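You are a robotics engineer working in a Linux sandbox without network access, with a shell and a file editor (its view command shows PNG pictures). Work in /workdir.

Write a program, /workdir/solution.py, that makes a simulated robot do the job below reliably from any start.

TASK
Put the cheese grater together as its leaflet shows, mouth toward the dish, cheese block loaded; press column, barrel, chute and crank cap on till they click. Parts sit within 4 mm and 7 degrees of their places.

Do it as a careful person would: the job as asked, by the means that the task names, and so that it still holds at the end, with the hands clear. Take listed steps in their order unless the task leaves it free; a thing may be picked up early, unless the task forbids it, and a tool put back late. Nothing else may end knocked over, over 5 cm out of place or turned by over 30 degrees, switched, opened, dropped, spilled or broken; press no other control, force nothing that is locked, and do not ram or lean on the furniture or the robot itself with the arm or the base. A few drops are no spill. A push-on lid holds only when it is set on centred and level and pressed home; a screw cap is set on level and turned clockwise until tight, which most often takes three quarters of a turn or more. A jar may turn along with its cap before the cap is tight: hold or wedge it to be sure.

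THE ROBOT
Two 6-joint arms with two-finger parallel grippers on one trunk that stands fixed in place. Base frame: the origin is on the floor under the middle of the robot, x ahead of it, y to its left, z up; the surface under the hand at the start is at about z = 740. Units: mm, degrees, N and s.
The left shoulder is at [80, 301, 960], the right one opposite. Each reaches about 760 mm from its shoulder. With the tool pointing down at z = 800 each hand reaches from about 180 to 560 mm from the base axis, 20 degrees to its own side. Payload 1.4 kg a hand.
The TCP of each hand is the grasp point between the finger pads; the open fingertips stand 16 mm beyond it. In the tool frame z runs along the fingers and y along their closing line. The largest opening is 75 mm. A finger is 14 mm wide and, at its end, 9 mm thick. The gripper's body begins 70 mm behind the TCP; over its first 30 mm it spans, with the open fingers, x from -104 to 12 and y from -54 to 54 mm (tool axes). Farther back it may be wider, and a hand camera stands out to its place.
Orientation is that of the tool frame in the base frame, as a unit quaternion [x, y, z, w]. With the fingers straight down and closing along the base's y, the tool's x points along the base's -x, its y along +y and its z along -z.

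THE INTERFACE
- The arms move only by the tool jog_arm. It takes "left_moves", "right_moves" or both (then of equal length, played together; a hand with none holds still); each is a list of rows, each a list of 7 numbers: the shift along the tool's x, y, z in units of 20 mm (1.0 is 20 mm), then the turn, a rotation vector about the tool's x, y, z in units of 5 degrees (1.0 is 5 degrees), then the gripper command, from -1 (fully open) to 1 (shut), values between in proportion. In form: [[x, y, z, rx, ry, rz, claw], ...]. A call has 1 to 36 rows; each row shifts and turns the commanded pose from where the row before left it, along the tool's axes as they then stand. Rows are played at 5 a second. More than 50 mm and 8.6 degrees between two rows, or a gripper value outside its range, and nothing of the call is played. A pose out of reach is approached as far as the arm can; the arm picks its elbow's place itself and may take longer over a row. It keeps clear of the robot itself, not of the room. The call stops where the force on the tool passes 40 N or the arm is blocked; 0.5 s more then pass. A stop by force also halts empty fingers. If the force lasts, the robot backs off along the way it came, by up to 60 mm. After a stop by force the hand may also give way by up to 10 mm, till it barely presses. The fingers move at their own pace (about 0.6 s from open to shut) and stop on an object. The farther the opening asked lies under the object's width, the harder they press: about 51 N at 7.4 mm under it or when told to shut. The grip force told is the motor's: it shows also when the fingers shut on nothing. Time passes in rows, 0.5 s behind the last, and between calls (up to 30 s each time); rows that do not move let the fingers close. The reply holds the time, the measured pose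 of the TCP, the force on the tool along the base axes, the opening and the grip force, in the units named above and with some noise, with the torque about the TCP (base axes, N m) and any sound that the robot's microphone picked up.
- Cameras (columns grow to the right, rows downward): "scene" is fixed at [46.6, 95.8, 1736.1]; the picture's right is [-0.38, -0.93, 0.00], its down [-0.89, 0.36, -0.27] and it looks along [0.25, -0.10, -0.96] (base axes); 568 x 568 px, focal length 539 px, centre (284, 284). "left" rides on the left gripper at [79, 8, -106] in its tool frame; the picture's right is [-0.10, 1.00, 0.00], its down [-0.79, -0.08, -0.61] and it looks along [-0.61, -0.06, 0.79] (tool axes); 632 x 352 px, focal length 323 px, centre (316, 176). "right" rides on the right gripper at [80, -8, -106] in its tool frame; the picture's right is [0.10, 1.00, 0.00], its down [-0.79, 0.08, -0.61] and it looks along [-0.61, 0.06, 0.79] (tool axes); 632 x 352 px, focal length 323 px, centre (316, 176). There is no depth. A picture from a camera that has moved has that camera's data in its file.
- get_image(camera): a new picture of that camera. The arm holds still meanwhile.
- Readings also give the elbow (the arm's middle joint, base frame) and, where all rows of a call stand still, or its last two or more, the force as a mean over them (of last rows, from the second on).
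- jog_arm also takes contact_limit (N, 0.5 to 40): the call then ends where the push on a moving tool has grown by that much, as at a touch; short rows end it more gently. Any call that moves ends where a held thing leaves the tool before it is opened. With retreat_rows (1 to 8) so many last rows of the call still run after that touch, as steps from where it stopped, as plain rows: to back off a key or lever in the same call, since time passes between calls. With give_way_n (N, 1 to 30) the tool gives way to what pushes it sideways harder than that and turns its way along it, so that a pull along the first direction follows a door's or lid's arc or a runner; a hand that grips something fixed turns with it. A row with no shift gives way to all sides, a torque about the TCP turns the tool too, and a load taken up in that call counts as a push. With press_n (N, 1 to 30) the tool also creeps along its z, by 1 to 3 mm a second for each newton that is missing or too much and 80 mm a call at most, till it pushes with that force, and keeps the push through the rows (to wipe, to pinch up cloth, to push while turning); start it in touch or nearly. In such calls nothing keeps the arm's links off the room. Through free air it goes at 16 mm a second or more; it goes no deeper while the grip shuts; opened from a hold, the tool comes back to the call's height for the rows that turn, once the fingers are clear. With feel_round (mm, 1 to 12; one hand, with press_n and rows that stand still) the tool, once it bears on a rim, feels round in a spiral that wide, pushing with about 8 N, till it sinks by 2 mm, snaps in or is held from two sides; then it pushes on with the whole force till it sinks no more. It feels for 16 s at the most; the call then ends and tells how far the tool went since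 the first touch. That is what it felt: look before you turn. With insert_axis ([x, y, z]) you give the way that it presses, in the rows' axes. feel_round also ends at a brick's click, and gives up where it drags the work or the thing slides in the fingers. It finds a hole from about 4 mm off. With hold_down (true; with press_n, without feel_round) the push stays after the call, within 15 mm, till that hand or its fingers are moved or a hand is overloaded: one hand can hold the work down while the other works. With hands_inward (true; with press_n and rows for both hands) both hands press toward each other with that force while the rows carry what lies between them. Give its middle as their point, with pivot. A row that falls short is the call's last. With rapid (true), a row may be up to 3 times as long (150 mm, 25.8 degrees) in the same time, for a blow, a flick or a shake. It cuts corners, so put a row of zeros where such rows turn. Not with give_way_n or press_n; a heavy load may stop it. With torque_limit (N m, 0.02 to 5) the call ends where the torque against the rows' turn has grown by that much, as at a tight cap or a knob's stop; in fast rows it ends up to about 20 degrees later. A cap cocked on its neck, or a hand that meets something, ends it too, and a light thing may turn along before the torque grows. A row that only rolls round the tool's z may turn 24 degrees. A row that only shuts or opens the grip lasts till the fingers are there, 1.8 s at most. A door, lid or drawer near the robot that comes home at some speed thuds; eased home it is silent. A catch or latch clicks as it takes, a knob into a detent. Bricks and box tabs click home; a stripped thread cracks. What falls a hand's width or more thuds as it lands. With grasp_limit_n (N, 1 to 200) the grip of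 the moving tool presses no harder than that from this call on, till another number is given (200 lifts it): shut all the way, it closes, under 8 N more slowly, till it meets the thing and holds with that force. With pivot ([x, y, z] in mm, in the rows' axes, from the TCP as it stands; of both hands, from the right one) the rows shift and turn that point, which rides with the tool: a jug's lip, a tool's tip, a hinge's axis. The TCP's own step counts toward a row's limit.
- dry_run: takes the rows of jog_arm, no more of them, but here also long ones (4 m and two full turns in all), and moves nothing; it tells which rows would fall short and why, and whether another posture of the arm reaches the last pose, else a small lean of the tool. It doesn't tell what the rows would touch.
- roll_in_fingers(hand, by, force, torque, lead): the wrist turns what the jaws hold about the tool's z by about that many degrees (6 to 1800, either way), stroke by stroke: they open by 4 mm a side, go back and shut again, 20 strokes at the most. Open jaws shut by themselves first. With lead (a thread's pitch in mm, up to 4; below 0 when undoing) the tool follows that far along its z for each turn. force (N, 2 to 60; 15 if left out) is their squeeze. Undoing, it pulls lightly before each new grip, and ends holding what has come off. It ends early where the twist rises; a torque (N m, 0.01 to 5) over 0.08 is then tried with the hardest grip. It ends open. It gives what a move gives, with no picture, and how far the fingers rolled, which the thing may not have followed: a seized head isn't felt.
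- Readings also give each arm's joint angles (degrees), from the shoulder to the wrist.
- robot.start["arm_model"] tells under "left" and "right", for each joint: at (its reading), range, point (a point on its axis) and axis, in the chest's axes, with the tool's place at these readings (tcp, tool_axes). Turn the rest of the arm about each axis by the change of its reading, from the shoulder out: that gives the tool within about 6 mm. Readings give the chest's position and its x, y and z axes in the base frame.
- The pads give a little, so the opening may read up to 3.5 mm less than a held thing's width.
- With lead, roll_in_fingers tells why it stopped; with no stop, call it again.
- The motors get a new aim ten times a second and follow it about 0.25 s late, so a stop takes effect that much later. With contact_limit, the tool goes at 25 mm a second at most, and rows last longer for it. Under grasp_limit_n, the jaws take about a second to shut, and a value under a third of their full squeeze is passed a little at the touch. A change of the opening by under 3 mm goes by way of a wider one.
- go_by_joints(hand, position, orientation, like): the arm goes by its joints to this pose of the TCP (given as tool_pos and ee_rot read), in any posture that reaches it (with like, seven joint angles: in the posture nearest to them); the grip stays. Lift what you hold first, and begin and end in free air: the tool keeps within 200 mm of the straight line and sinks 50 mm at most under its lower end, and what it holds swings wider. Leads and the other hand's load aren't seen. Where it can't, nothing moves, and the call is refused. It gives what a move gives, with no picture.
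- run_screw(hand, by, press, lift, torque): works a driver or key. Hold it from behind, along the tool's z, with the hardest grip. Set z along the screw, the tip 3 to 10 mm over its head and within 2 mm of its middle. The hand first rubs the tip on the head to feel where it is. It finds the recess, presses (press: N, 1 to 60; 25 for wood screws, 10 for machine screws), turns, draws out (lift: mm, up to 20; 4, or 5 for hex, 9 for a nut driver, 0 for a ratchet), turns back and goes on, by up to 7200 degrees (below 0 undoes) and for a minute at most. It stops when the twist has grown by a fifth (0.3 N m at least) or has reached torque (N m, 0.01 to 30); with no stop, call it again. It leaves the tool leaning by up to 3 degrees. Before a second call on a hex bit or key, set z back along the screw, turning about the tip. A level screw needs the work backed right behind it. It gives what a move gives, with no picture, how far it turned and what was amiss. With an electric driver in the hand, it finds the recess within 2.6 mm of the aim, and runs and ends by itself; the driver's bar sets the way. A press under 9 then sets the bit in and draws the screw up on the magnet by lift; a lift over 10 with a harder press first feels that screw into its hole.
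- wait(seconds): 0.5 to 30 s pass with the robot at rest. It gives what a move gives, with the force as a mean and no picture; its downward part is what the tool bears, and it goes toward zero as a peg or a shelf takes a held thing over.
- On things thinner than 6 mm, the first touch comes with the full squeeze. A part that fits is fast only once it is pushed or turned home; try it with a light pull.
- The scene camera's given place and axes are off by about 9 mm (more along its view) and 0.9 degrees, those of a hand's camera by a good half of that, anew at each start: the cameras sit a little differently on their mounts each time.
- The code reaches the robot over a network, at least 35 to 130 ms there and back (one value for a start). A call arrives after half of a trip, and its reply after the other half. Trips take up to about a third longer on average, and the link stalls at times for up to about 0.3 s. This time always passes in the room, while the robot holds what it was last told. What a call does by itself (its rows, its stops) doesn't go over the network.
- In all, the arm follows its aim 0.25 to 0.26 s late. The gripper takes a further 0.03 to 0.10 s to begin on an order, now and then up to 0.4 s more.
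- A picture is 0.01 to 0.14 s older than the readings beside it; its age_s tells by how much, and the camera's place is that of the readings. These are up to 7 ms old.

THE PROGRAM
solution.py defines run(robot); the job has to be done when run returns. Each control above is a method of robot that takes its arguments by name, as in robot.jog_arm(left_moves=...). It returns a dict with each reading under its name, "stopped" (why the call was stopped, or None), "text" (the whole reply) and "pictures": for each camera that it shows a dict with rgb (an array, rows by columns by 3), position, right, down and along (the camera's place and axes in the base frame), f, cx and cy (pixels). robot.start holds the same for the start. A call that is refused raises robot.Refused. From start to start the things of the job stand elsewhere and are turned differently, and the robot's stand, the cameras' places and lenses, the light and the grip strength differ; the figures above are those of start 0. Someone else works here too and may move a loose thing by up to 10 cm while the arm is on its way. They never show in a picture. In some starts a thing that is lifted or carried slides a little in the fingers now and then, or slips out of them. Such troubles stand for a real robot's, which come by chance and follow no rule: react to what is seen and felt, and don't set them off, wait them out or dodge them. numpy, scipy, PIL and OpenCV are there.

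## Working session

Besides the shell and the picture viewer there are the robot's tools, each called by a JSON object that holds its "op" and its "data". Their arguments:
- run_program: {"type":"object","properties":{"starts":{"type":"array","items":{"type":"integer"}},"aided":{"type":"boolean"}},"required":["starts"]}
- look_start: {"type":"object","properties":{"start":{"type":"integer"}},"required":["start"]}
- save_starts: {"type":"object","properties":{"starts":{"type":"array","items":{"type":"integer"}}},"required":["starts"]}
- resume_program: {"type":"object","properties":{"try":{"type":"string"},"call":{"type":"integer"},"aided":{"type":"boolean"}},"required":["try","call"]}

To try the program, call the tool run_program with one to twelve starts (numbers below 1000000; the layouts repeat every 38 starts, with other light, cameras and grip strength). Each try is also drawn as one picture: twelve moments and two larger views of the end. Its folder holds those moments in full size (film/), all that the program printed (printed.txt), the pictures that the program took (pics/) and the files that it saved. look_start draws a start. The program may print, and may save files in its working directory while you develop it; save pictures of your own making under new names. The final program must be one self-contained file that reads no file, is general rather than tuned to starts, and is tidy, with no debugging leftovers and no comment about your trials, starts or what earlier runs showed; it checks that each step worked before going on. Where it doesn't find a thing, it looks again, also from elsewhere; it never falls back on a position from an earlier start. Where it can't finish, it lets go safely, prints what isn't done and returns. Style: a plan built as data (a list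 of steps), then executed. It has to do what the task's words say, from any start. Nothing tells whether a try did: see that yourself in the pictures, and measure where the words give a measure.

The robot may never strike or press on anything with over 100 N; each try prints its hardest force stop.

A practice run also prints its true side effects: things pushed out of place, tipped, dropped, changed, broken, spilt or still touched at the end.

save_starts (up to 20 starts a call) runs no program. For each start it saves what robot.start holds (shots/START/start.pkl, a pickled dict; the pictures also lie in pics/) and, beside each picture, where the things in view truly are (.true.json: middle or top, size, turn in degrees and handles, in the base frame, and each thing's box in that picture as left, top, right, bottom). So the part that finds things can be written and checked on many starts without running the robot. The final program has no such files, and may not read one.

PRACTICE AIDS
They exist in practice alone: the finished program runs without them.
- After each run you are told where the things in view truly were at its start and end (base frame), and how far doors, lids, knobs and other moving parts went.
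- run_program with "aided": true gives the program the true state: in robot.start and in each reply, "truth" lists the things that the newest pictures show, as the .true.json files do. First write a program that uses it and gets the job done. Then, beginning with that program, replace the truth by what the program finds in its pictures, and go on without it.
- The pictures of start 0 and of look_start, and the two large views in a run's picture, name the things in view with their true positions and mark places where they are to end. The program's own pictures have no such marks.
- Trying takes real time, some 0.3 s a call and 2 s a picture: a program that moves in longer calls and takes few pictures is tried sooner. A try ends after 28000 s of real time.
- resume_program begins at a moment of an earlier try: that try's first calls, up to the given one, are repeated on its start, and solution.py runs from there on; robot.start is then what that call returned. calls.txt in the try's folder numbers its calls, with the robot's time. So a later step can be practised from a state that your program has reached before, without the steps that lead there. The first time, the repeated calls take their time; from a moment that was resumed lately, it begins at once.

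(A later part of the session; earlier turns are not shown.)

{"op": "run_program", "data": {"starts": [1,5,2,30], "aided": true}}

```text
start 1: the program ran to its end; ended at 1462 s after 1263 calls; force stops 0; side effects: none; picture: runs/020_start1/film.png
truly, at the start (base frame, mm): grater foot middle [399.0, 114.0, 758.0], turned -90.0 degrees; cheese dish middle [604.0, 260.0, 757.0], turned -160.0 degrees; grater drum middle [475.0, 367.0, 788.0], turned 38.0 degrees; grater crank middle [522.0, 17.0, 759.0], turned 102.0 degrees; cheese block middle [658.0, -116.0, 758.0], turned -58.0 degrees; cheese pusher middle [489.0, 90.0, 771.0], turned -2.0 degrees; grater column middle [364.0, 361.0, 774.0], turned -175.0 degrees; grater barrel middle [400.0, 276.0, 783.0], turned -164.0 degrees; crank cap middle [438.0, -4.0, 747.0], turned -174.0 degrees; feed chute middle [497.0, 215.0, 761.0], turned 15.0 degrees; mill hopper middle [465.0, -230.0, 770.0], turned 0.0 degrees
truly, at the end (base frame, mm): grater foot middle [400.0, 114.0, 758.0], turned -90.0 degrees; cheese dish middle [401.0, 150.0, 770.0], turned -133.0 degrees; grater drum middle [401.0, 66.0, 861.0], turned -158.0 degrees; grater crank middle [401.0, 20.0, 835.0], turned 101.0 degrees; cheese pusher middle [405.0, 68.0, 953.0], turned 91.0 degrees; grater column middle [399.0, 69.0, 793.0], turned 180.0 degrees; grater barrel middle [401.0, 73.0, 857.0], turned -90.0 degrees; crank cap middle [401.0, 19.0, 861.0], turned 0.0 degrees; feed chute middle [402.0, 69.0, 914.0], turned -89.0 degrees; mill hopper middle [464.0, -232.0, 770.0], turned 1.0 degrees; cast iron pot middle [435.0, -435.0, 778.0], turned -90.0 degrees
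setback: the column is not seen in the fingers
setback: the column is not where it was
setback: the chute did not go in
setback: the chute is not where it was
the grater is put together

start 5: the program ran to its end; ended at 941 s after 781 calls; force stops 0; side effects: none; picture: runs/020_start5/film.png
truly, at the start (base frame, mm): grater foot middle [309.0, 169.0, 758.0], turned 94.0 degrees; cheese dish middle [424.0, 134.0, 757.0], turned 91.0 degrees; grater drum middle [472.0, 230.0, 788.0], turned -94.0 degrees; grater crank middle [504.0, 40.0, 759.0], turned 148.0 degrees; cheese block middle [541.0, 158.0, 758.0], turned 36.0 degrees; cheese pusher middle [321.0, -54.0, 771.0], turned 10.0 degrees; grater column middle [246.0, 0.0, 774.0], turned -82.0 degrees; grater barrel middle [362.0, 342.0, 783.0], turned 36.0 degrees; crank cap middle [239.0, 323.0, 747.0], turned -61.0 degrees; feed chute middle [395.0, -37.0, 761.0], turned 141.0 degrees; mill hopper middle [365.0, -230.0, 770.0], turned 0.0 degrees
truly, at the end (base frame, mm): grater foot middle [331.0, 170.0, 758.0], turned 114.0 degrees; cheese dish middle [347.0, 136.0, 770.0], turned 24.0 degrees; grater drum middle [472.0, 230.0, 788.0], turned -94.0 degrees; grater crank middle [504.0, 40.0, 759.0], turned 148.0 degrees; cheese block middle [541.0, 158.0, 758.0], turned 36.0 degrees; cheese pusher middle [321.0, -54.0, 771.0], turned 10.0 degrees; grater column middle [413.0, 52.0, 774.0], turned -90.0 degrees; grater barrel middle [362.0, 342.0, 783.0], turned 36.0 degrees; feed chute middle [393.0, -41.0, 761.0], turned 136.0 degrees; mill hopper middle [365.0, -230.0, 770.0], turned 0.0 degrees; cast iron pot middle [335.0, -435.0, 778.0], turned -90.0 degrees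; cross bar middle [530.0, -410.0, 751.0], turned -180.0 degrees
setback: the dish did not go in
setback: the foot is not where it was
setback: the left hand met something
setback: the dish is not where it was
setback: the column is not seen in the fingers
setback: the column is not seen in the fingers
setback: the column is not where it was
setback: the column is not seen in the fingers
setback: the column is not seen in the fingers
setback: the column is not seen in the fingers
not done: put the column in its place; put the barrel in its place; put the drum in its place; put the crank in its place; put the cap in its place; put the chute in its place; put the cheese in its place; put the pusher in its place

start 2: the program ran to its end; ended at 409 s after 318 calls; force stops 0; side effects: none; picture: runs/020_start2/film.png
truly, at the start (base frame, mm): grater foot middle [322.0, 68.0, 758.0], turned -89.0 degrees; cheese dish middle [447.0, 172.0, 757.0], turned 105.0 degrees; grater drum middle [323.0, -101.0, 788.0], turned -157.0 degrees; grater crank middle [610.0, 143.0, 759.0], turned 114.0 degrees; cheese block middle [396.0, -97.0, 758.0], turned 136.0 degrees; cheese pusher middle [618.0, -164.0, 771.0], turned -25.0 degrees; grater column middle [535.0, -33.0, 774.0], turned 165.0 degrees; grater barrel middle [346.0, 358.0, 783.0], turned -133.0 degrees; crank cap middle [564.0, -98.0, 747.0], turned 141.0 degrees; feed chute middle [447.0, 59.0, 761.0], turned -174.0 degrees; mill hopper middle [415.0, -280.0, 770.0], turned 0.0 degrees; cast iron pot middle [385.0, -485.0, 778.0], turned -90.0 degrees; cross bar middle [580.0, -460.0, 751.0], turned -180.0 degrees
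truly, at the end (base frame, mm): grater foot middle [322.0, 68.0, 758.0], turned -89.0 degrees; cheese dish middle [320.0, 103.0, 770.0], turned 79.0 degrees; grater drum middle [323.0, -101.0, 788.0], turned -157.0 degrees; grater crank middle [610.0, 143.0, 759.0], turned 114.0 degrees; cheese block middle [396.0, -97.0, 758.0], turned 136.0 degrees; cheese pusher middle [618.0, -164.0, 771.0], turned -25.0 degrees; grater column middle [435.0, 140.0, 774.0], turned 91.0 degrees; grater barrel middle [346.0, 358.0, 783.0], turned -133.0 degrees; crank cap middle [564.0, -98.0, 747.0], turned 141.0 degrees; feed chute middle [447.0, 59.0, 761.0], turned -174.0 degrees; mill hopper middle [415.0, -280.0, 770.0], turned 0.0 degrees; cast iron pot middle [385.0, -485.0, 778.0], turned -90.0 degrees
setback: the column is not seen in the fingers
setback: the column is not seen in the fingers
setback: the column is not seen in the fingers
setback: the column is not seen in the fingers
setback: the column is not where it was
setback: the column is not where it was
not done: put the column in its place; put the barrel in its place; put the drum in its place; put the crank in its place; put the cap in its place; put the chute in its place; put the cheese in its place; put the pusher in its place

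start 30: the program ran to its end; ended at 847 s after 604 calls; force stops 0; side effects: none; picture: runs/020_start30/film.png
truly, at the start (base frame, mm): grater foot middle [288.0, 81.0, 758.0], turned 6.0 degrees; cheese dish middle [357.0, -55.0, 757.0], turned -119.0 degrees; grater drum middle [270.0, 331.0, 788.0], turned -103.0 degrees; grater crank middle [410.0, 318.0, 759.0], turned 16.0 degrees; cheese block middle [456.0, 121.0, 758.0], turned -9.0 degrees; cheese pusher middle [327.0, -147.0, 771.0], turned 155.0 degrees; grater column middle [271.0, 209.0, 774.0], turned -143.0 degrees; grater barrel middle [357.0, 214.0, 783.0], turned -142.0 degrees; crank cap middle [517.0, 33.0, 747.0], turned 61.0 degrees; feed chute middle [475.0, -83.0, 761.0], turned -137.0 degrees; mill hopper middle [365.0, -280.0, 770.0], turned 0.0 degrees; cheese grater leaflet middle [691.0, 100.0, 873.0], turned -89.0 degrees
truly, at the end (base frame, mm): grater foot middle [290.0, 75.0, 758.0], turned 79.0 degrees; cheese dish middle [282.0, 39.0, 770.0], turned -144.0 degrees; grater drum middle [299.0, 123.0, 860.0], turned 169.0 degrees; grater crank middle [438.0, 6.0, 759.0], turned -81.0 degrees; cheese block middle [456.0, 121.0, 758.0], turned -9.0 degrees; cheese pusher middle [327.0, -147.0, 771.0], turned 155.0 degrees; grater column middle [298.0, 119.0, 793.0], turned 168.0 degrees; grater barrel middle [298.0, 116.0, 856.0], turned 78.0 degrees; crank cap middle [517.0, 33.0, 747.0], turned 61.0 degrees; feed chute middle [475.0, -83.0, 761.0], turned -137.0 degrees; mill hopper middle [365.0, -280.0, 770.0], turned 0.0 degrees; cast iron pot middle [335.0, -485.0, 778.0], turned -90.0 degrees
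setback: the drum's shaft was not seen
setback: the crank is not where it was
setback: the crank is not where it was
setback: the crank is not where it was
setback: the crank is not where it was
setback: the crank is not where it was
setback: the crank is not where it was
not done: put the crank in its place; put the cap in its place; put the chute in its place; put the cheese in its place; put the pusher in its place
```

```bash
cd /workdir && ls runs | tail -5
```

```text
019_start0
020_start1
020_start2
020_start30
020_start5
```

```bash
cd /workdir && ls && ls runs | tail -8 && wc -l src/*.py && cat dev/lg.sh
```

```text
build.py
dev
pics
runs
shots
solution.py
src
start0
view
016_start0
017_start0
018_start0
019_start0
020_start1
020_start2
020_start30
020_start5
   128 src/a_geometry.py
   157 src/b_shape.py
    89 src/c_parts.py
   267 src/d_view.py
   170 src/e_belief.py
    83 src/f_scene.py
   124 src/g_space.py
    74 src/h_grasps.py
   209 src/i_driver.py
   130 src/j_cell.py
   146 src/k_planner.py
   176 src/l_skills.py
   261 src/m_fitting.py
   102 src/z_main.py
  2116 total
#!/bin/bash
# lg.sh run [from] [n]: log without jogs and held lines
grep -v ' jog\|   held\|  step\|  slide' runs/$1*/log.txt | sed 's/| miss \[\] lost \[\]//; s/lost \[\]//; s/\([a-z]*:0\?\.[0-9]*\)\/[0-9]*\/[0-9]*/\1/g; s/\.0\([], ]\)/\1/g; s/:0\./:./g' | cut -c1-${W:-210} | tail -n +${2:-1} | head -${3:-100}
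```

```bash
cd /workdir && cat src/a_geometry.py src/b_shape.py src/c_parts.py
```

```text
# ---------------------------------------------------------------- poses
# A pose is a 4 x 4 matrix; a step is a shift (mm) and a rotation vector (degrees).

X, Y, Z = np.eye(3)
HERE = np.eye(4)
DOWN = np.diag([-1.0, 1.0, -1.0, 1.0])
TABLE = 740.0


def unit(v):
    v = np.asarray(v, float)
    return v / np.maximum(norm(v, axis=-1, keepdims=True), 1e-12)


def pose(position=(0, 0, 0), rotation=np.eye(3)):
    T = np.zeros(np.broadcast_shapes(np.shape(position)[:-1], np.shape(rotation)[:-2]) + (4, 4))
    T[..., :3, :3], T[..., :3, 3], T[..., 3, 3] = rotation, position, 1
    return T


def turning(vectors):
    matrices = Rotation.from_rotvec(np.radians(vectors).reshape(-1, 3)).as_matrix()
    return matrices.reshape(np.shape(vectors)[:-1] + (3, 3))


def shift(x=0.0, y=0.0, z=0.0):
    return pose(np.stack(np.broadcast_arrays(x, y, z), -1))


def spin(axis, degrees):
    return pose(rotation=turning(np.multiply.outer(degrees, axis)))


def apply(T, points):
    if np.ndim(points) == 1:
        return T[..., :3, :3] @ points + T[..., :3, 3]
    return points @ np.swapaxes(T[..., :3, :3], -1, -2) + T[..., None, :3, 3]


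def from_step(step):
    step = np.asarray(step, float)
    return pose(step[..., :3], turning(step[..., 3:]))


def to_step(T):
    return np.r_[T[:3, 3], np.degrees(Rotation.from_matrix(T[:3, :3]).as_rotvec())]


def apart(A, B):
    """Distance and angle between poses."""
    cosine = (np.sum(A[..., :3, :3] * B[..., :3, :3], (-1, -2)) - 1) / 2
    return norm(A[..., :3, 3] - B[..., :3, 3], axis=-1), np.degrees(np.arccos(np.clip(cosine, -1, 1)))


def adjoint(T):
    """Carries a small step from a frame into the frame in which that one has pose T."""
    R, p = T[:3, :3], T[:3, 3]
    A = np.zeros((6, 6))
    A[:3, :3] = A[3:, 3:] = R
    A[:3, 3:] = np.radians(np.cross(p, R.T).T)
    return A


def standing(x, y, yaw):
    return shift(x, y, TABLE) @ spin(Z, yaw)


def yaw_of(T):
    return np.degrees(np.arctan2(T[..., 1, 0], T[..., 0, 0]))


def spokes(count):
    return apply(spin(Z, np.arange(count) * 360 / count), X)


def grid(*axes):
    return np.stack(np.meshgrid(*axes, indexing="ij"), -1).reshape(-1, len(axes))


# ---------------------------------------------------------------- the arms' linkage

SIDES = {"left": 1, "right": -1}
LOWEST = np.array([-148.0, -88, 2, -88, 2, -118])
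HIGHEST = np.array([173.0, 118, 175, 88, 178, 118])
UPPER_ARM, FOREARM, WRIST, HAND = np.array([[0, 0, 264], [-60, 0, 245], [0, 0, 74], [44, 0, 166.3]])


def shoulder(side):
    return np.array([60.0, 300.0 * side, 960.0])


def joint_axes(side):
    return np.array([-side * Z, Y, Y, Y, -side * X, -side * Z])


def linkage(side, q):
    """The frames of the six joints and of the TCP at these joint angles."""
    T, frames = HERE, []
    angles = np.moveaxis(q - np.array([0, 0, 0, 0, 90, 0]), -1, 0)
    for link, axis, angle in zip((shoulder(side), 20 * X, UPPER_ARM, FOREARM, WRIST, 0 * X), joint_axes(side), angles):
        T = T @ pose(link, turning(np.multiply.outer(angle, axis)))
        frames.append(T)
    return frames + [T @ pose(HAND)]


def joints_for(side, T):
    """The joint angles that put the TCP at T; not a number where it is out of reach."""
    wrist = apply(T, -HAND) - shoulder(side)
    swing = np.arctan2(wrist[..., 1], wrist[..., 0])
    M = turning(np.multiply.outer(-np.degrees(swing), Z)) @ T[..., :3, :3]
    lean = np.arcsin(np.clip(-M[..., 1, 2], -1, 1))
    pitch = (np.arctan2(M[..., 0, 2], M[..., 2, 2]) + 1) % (2 * np.pi) - 1
    roll = np.arctan2(M[..., 1, 0], M[..., 1, 1])
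    out = norm(wrist[..., :2], axis=-1) - 20 - WRIST[2] * np.sin(pitch)
    up = wrist[..., 2] - WRIST[2] * np.cos(pitch)
    a, b = norm(UPPER_ARM), norm(FOREARM)
    cosine = (out ** 2 + up ** 2 - a * a - b * b) / (2 * a * b)
    bend = np.arccos(np.where(np.abs(cosine) < 1, cosine, np.nan))
    lift = np.arctan2(out, up) - np.arctan2(b * np.sin(bend), a + b * cosine)
    elbow = bend - np.arctan2(FOREARM[0], FOREARM[2])
    angles = [-side * swing, lift, elbow, pitch - lift - elbow, np.pi / 2 - side * lean, -side * roll]
    return np.degrees(np.stack(angles, -1))


def leeway(q):
    """Degrees left to the nearest joint stop, or to an arm that is stretched or a wrist that is lined up."""
    room = np.minimum(q - LOWEST - [0, 0, 24, 0, 8, 0], HIGHEST - q - [0, 0, 0, 0, 8, 0])
    return np.nan_to_num(room.min(-1), nan=-99)
# ---------------------------------------------------------------- shapes

class Shape:
    """A rigid thing as a camera sees it: solids that hide, and edges that show."""

    SPACING = 2.0

    def __init__(self):
        self.solids = []
        self.creases = []
        self.cones = []
        self.blocks = []

    def crease(self, points, tangents, normal_a, normal_b, bevel):
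        """A rounded convex edge between two faces; with a bevel of 0, any sharp edge."""
        points = np.asarray(points, float)
        t, a, b = (np.broadcast_to(unit(v), points.shape) for v in (tangents, normal_a, normal_b))
        centres = points - bevel * (a + b) / (1 + np.sum(a * b, 1, keepdims=True))
        self.creases.append(np.c_[centres, t, a, b, np.full(len(points), bevel)])

    def line(self, p, q, normal_a, normal_b, bevel):
        length = norm(q - p)
        count = max(1, int((length - 2 * bevel) / self.SPACING - 0.37))
        shares = 0.5 + (np.arange(count) - (count - 1) / 2) * min(self.SPACING / length, 1 / count)
        self.crease(p + shares[:, None] * (q - p), q - p, normal_a, normal_b, bevel)

    def prism(self, levels, at=HERE, bevel=0.6, hole=None, stands=False, rims=None):
        """A solid with rectangular sections (half x, half y, z), and a straight hole (half x, half y)."""
        signs = np.array([[1, -1], [1, 1], [-1, 1], [-1, -1]])
        loops = [apply(at, np.c_[signs * (hx, hy), np.full(4, z)]) for hx, hy, z in levels]
        up = at[:3, 2]
        sides = [[unit(np.cross(low[(k + 1) % 4] - low[k], high[k] - low[k])) for k in range(4)]
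                 for low, high in zip(loops, loops[1:])]
        faces = [[-up] * 4] + sides + [[up] * 4]
        for i, loop in enumerate(loops):
            for k in range(4):
                if i == 0 and stands:
                    self.line(loop[k], loop[(k + 1) % 4], up, faces[1][k], 0.0)
                elif rims is None or i in rims:
                    self.line(loop[k], loop[(k + 1) % 4], faces[i][k], faces[i + 1][k], bevel)
                if i < len(sides) and norm(loops[i + 1][k] - loop[k]) > 4:
                    self.line(loop[k], loops[i + 1][k], sides[i][k - 1], sides[i][k], bevel)
        holes = []
        if hole:
            bottom, top = levels[0][2], levels[-1][2]
            rim = apply(at, np.c_[signs * hole, np.full(4, top)])
            for k in range(4):
                self.line(rim[k], rim[(k + 1) % 4], up, -unit(np.cross(rim[(k + 1) % 4] - rim[k], up)), bevel)
            holes = [apply(at, [[*(s * hole), z] for s in signs for z in (bottom - 1, top + 1)])]
        self.solid(np.vstack(loops), holes)
        self.block(at, np.max(levels, 0)[:2], [level[2] for level in levels])

    def lathe(self, profile, at=HERE, bevel=0.6, rims=None, bore=None, smooth=None):
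        """A turned solid. Its profile (radius, z) runs outward, up, and in again; a bore is a convex profile."""
        profile = np.array(profile, float)
        steps = unit(np.diff(profile, axis=0))
        normals = np.c_[steps[:, 1], -steps[:, 0]]
        for i in range(1, len(profile) - 1) if rims is None else rims:
            radius, z = profile[i]
            count = max(8, int(2 * np.pi * radius / self.SPACING + 0.37))
            angles = np.arange(count) * 2 * np.pi / count
            out = np.c_[np.cos(angles), np.sin(angles), np.zeros(count)] @ at[:3, :3].T
            a, b = (out * n[0] + at[:3, 2] * n[1] for n in normals[i - 1:i + 1])
            convex = steps[i - 1, 0] * steps[i, 1] - steps[i - 1, 1] * steps[i, 0] > 0
            self.crease(apply(at, Z * z) + radius * out, np.cross(at[:3, 2], out), a, b, bevel * convex)
        for i in range(len(steps)) if smooth is None else smooth:
            if steps[i, 1] > 0.5:
                count = max(1, int((profile[i + 1, 1] - profile[i, 1]) / self.SPACING - 0.37))
                for share in (np.arange(count) + 0.5) / count:
                    radius, z = profile[i] + share * (profile[i + 1] - profile[i])
                    self.cones.append(np.r_[apply(at, Z * z), at[:3, 2], radius, normals[i]])
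        self.solid(self.swept(profile, at), [self.swept(np.array(bore, float), at, 1.01)] if bore else [])
        self.block(at, np.max(profile, 0)[:1], profile[:, 1])

    @staticmethod
    def swept(profile, at, scale=1.0):
        angles = np.arange(20) * np.pi / 10
        return apply(at, [[scale * r * np.cos(a), scale * r * np.sin(a), z] for r, z in profile for a in angles])

    def solid(self, corners, holes=()):
        planes = [np.unique(ConvexHull(c).equations.round(5), axis=0) for c in (corners, *holes)]
        self.solids.append((corners[ConvexHull(corners).vertices], planes))

    def block(self, at, widths, heights):
        """A box (two half widths) or a cylinder (a radius) to keep clear of."""
        self.blocks.append((inv(at @ shift(z=(min(heights) + max(heights)) / 2)), np.r_[widths, np.ptp(heights) / 2]))

    def distance(self, points):
        nearest = np.full(points.shape[:-1], np.inf)
        for into, half in self.blocks:
            x, y, z = np.moveaxis(np.abs(apply(into, points)), -1, 0)
            beyond = np.stack([x, y, z] if len(half) == 3 else [np.hypot(x, y), z], -1) - half
            nearest = np.minimum(nearest, norm(np.maximum(beyond, 0), axis=-1) + np.minimum(beyond.max(-1), 0))
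        return nearest

    def done(self):
        self.creases = np.vstack(self.creases)
        self.cones = np.array(self.cones).reshape(-1, 9)
        self.corners = np.vstack([corners for corners, _ in self.solids])
        self.middle = (self.corners.min(0) + self.corners.max(0)) / 2
        self.radius = norm(self.corners - self.middle, axis=1).max()
        self.balls = np.c_[self.creases[::5, :3], np.zeros(len(self.creases[::5]))]
        return self

    def resting(self, turn):
        """The pose in which it lies on a level face, turned like this, with its middle over the origin."""
        corners = apply(turn, self.corners)
        return pose(-np.r_[apply(turn, self.middle)[:2], corners[:, 2].min()]) @ turn

    def edges(self, eye):
        """Points, tangents and steps off the surface of the edges seen from `eye`; which face it; which are outlines."""
        c, t, a, b, bevel = np.split(self.creases, [3, 6, 9, 12], axis=1)
        ray = unit(eye - c)
        front_a, front_b = np.sum(a * ray, 1) > 0, np.sum(b * ray, 1) > 0
        outline = front_a != front_b
        across = unit(np.cross(t, ray))
        across *= np.sign(np.sum(across * (a + b), 1, keepdims=True))
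        normal = np.where(outline[:, None], across, unit(a + b))
        found = [(c + bevel * normal, t, normal * (0.5 + 0.45 * bevel), front_a | front_b, outline)]
        centre, axis, radius, slope = np.split(self.cones, [3, 6, 7], axis=1)
        along = np.sum((eye - centre) * axis, 1, keepdims=True)
        out = eye - centre - along * axis
        reach = np.maximum(norm(out, axis=1, keepdims=True), 1e-6)
        cosine = (radius - along * slope[:, 1:] / slope[:, :1]) / reach
        shows = np.abs(cosine[:, 0]) < 0.98
        cosine = np.clip(cosine, -1, 1)
        for side in (1, -1):
            spoke = (cosine * out + side * np.sqrt(1 - cosine ** 2) * np.cross(axis, out)) / reach
            found.append((centre + radius * spoke, slope[:, :1] * axis - slope[:, 1:] * spoke,
                          0.5 * (slope[:, :1] * spoke + slope[:, 1:] * axis), shows, np.ones(len(centre), bool)))
        return [np.concatenate(column) for column in zip(*found)]

    def hides(self, eye, points, swell=0.0):
        """Which points lie behind this shape, seen from `eye`."""
        rays = points - eye
        hidden = np.zeros(len(points), bool)
        near = norm(np.cross(unit(rays), self.middle - eye), axis=1) < self.radius + swell
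        if not near.any():
            return hidden
        rays = rays[near]
        thin = 0.3 / norm(rays, axis=1)
        for _, (outer, *holes) in self.solids:
            enter, leave = self.crossing(outer, eye, rays, swell)
            enter, leave = np.maximum(enter, 0), np.minimum(leave, 1)
            length = leave - enter
            for hole in holes:
                first, last = self.crossing(hole, eye, rays, -swell)
                length = length - np.maximum(0, np.minimum(last, leave) - np.maximum(first, enter))
            hidden[near] |= length > thin
        return hidden

    @staticmethod
    def crossing(planes, eye, rays, swell):
        rate = rays @ planes[:, :3].T
        rate[rate == 0] = 1e-9
        share = (swell - planes[:, 3] - planes[:, :3] @ eye) / rate
        return np.where(rate < 0, share, -np.inf).max(1), np.where(rate > 0, share, np.inf).min(1)
# ---------------------------------------------------------------- the parts
# Each has its origin in the middle of the face that it stands on.

WOOD, RED, YELLOW, PALE, DARK, BLUE = range(6)


def catalogue():
    s = {name: Shape() for name in
         ("foot", "dish", "column", "barrel", "drum", "crank", "cap", "chute", "cheese", "pusher", "hopper", "square")}
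    s["foot"].prism([(85, 50, 0), (85, 50, 17.1)], bevel=2.7)
    s["foot"].prism([(11, 11, 17.1), (11, 11, 33.7), (9, 9, 35.7)], shift(45), bevel=0.3, stands=True)
    s["foot"].lathe([(35, 17.1), (29.8, 17.1), (29.8, 13.1), (0, 13.1)], shift(-35.5), rims=[1])
    s["dish"].lathe([(0, 0), (25.3, 0), (36, 34), (32.9, 34), (24.8, 4.8), (0, 4.8)], bevel=1.0,
                    bore=[(24.8, 4.8), (33.2, 35)])
    s["column"].prism([(17, 17, 0), (17, 17, 54)], bevel=0.7)
    s["column"].prism([(11, 11, 54), (11, 11, 67), (9, 9, 69)], bevel=0.3, stands=True)
    s["barrel"].lathe([(26.6, -27), (26.6, -32), (29.5, -32), (29.5, 32), (6.4, 32), (6.4, 28)],
                      shift(z=48) @ spin(Y, 90), bore=[(26.6, -33), (26.6, 28)])
    s["barrel"].prism([(19.8, 16.9, 68), (19.8, 16.9, 86)], shift(4), hole=(16.8, 13.9), rims=[1])
    s["barrel"].prism([(16.7, 16.2, 0), (16.7, 16.2, 28)], shift(4), rims=[0])
    s["drum"].lathe([(21.7, 9), (21.7, 0), (27.2, 0), (27.2, 9.7), (0, 9.7)])
    s["drum"].lathe([(0, 9.7), (25, 9.7), (25, 64.1), (25, 66.5), (22.7, 68.8), (0, 68.8)], bevel=0.3, rims=[2, 3, 4])
    s["drum"].lathe([(0, 68.8), (6, 68.8), (6, 76.3), (0, 76.3)])
    s["drum"].lathe([(0, 76.3), (4, 76.3), (4, 85), (0, 85)], rims=[], smooth=[])
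    s["square"].SPACING, s["cap"].SPACING = 0.8, 1.3
    s["square"].prism([(4, 4, 76.3), (4, 4, 85)], bevel=0.3, stands=True)
    s["drum"].lathe([(0, 85), (3.4, 85), (3.4, 96), (0, 96)], bevel=1.0, rims=[2])
    s["crank"].prism([(11, 11, 0), (11, 11, 9.9)], shift(-25.2), hole=(4.4, 4.4))
    s["crank"].prism([(25.5, 8.1, 0), (25.5, 8.1, 5.8)], shift(9.4), bevel=1.0)
    s["crank"].lathe([(0, 5.8), (5.3, 5.8), (10, 26.5), (8.5, 37.7), (0, 37.7)], shift(26.2), bevel=2.0, rims=[1, 3])
    s["cap"].lathe([(0, 0), (10.2, 0), (10.2, 14.7), (0, 14.7)], bevel=1.3)
    s["chute"].prism([(23.5, 20.4, 0), (23.5, 20.4, 42.8)], hole=(16.9, 13.9))
    s["cheese"].prism([(14.9, 11.9, 0), (14.9, 11.9, 35.9)], bevel=1.3)
    s["pusher"].prism([(15.8, 13.1, 0), (15.8, 13.1, 51.3)], rims=[0])
    s["pusher"].prism([(21.8, 18.8, 50.3), (21.8, 18.8, 61.6)], bevel=3.2)
    s["hopper"].lathe([(0, 0), (55, 0), (79, 60), (75, 60), (50, 3), (0, 3)], rims=[2, 3], smooth=[], bore=[(50, 3), (75.5, 61)])
    s["hopper"].block(shift(113), (37, 11), (0, 62))
    return {name: shape.done() for name, shape in s.items()}


# For each: its colours, the main one first; a level ring (x, y, z, radius) that shows the main colour;
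# the turn after which it looks the same; the share of its edges that a picture should bear out.
LOOKS = {
    "foot": ((DARK, PALE, BLUE), (0, 0, 17, 28), 360, 0.62),
    "hopper": ((PALE, WOOD, DARK, BLUE), (0, 0, 60, 0), 1, 0.55),
    "barrel": ((RED, DARK), (0, 0, 55, 22), 360, 0.58),
    "drum": ((PALE, WOOD, DARK), (0, 0, 69, 17), 1, 0.5),
    "dish": ((PALE, BLUE, DARK), (0, 0, 34, 22), 1, 0.55),
    "pusher": ((RED,), (0, 0, 58, 14), 180, 0.6),
    "chute": ((PALE, WOOD, DARK), (0, 0, 43, 19), 180, 0.58),
    "column": ((PALE, WOOD), (0, 0, 62, 8), 90, 0.48),
    "cheese": ((YELLOW,), (0, 0, 28, 8), 180, 0.67),
    "crank": ((RED, PALE), (26.2, 0, 30, 5), 360, 0.62),
    "cap": ((RED,), (0, 0, 12, 6), 1, 0.65),
}

# The turns (rotation vectors) by which each may come to lie when it is not upright.
TOPPLES = {
    "barrel": [(0, 90, 0), (0, -90, 0), (108, 0, 0), (-110, 0, 0), (180, 0, 0)],
    "drum": [(0, 92.2, 0)],
    "dish": [(180, 0, 0), (0, 72.5, 0)],
    "pusher": [(83.8, 0, 0), (0, 83.6, 0), (180, 0, 0)],
    "chute": [(90, 0, 0), (0, 90, 0), (180, 0, 0)],
    "column": [(0, 90, 0)],
    "cheese": [(90, 0, 0), (0, 90, 0)],
    "crank": [(90, 0, 0), (-90, 0, 0)],
    "cap": [(0, 90, 0), (180, 0, 0)],
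}

# A finger's outline in the tool frame, from its inner face outward: along its back, and along the far edge of its pad.
FINGER_BACK = np.array([[6.6, 2.1, 14], [7.25, 2.3, 10], [7.45, 3.2, 4], [7.43, 4.67, -4], [7.34, 6.05, -12],
                        [7.77, 8.59, -20], [7.71, 12.08, -28], [7.75, 15.36, -36], [7.73, 18.73, -44], [8.03, 21.7, -52]])
FINGER_EDGE = np.array([[-5.19, 0, 14], [-9.94, 0, 10], [-15.22, 0, 4], [-21.02, 0, -4], [-25.93, 0, -12],
                        [-31.13, 0, -20], [-36.29, 0, -28], [-41.76, 0, -36], [-47.76, 0, -44]])
FINGER_TIP = np.array([[5.3, 0.3, 16], [5.3, 1.7, 16]])


def both_fingers(points, gap):
    return [(points + Y * gap / 2) * (1, side, 1) for side in (1, -1)]


def finger_shape(gap):
    shape = Shape()
    for outline in (FINGER_BACK, FINGER_EDGE, FINGER_TIP):
        for points in both_fingers(outline, gap):
            for p, q in zip(points, points[1:]):
                shape.line(p, q, X, -Z, 0.0)
    shape.solid(grid((-9, -8), (0, 1), (-80, -79)))
    return shape.done()
```

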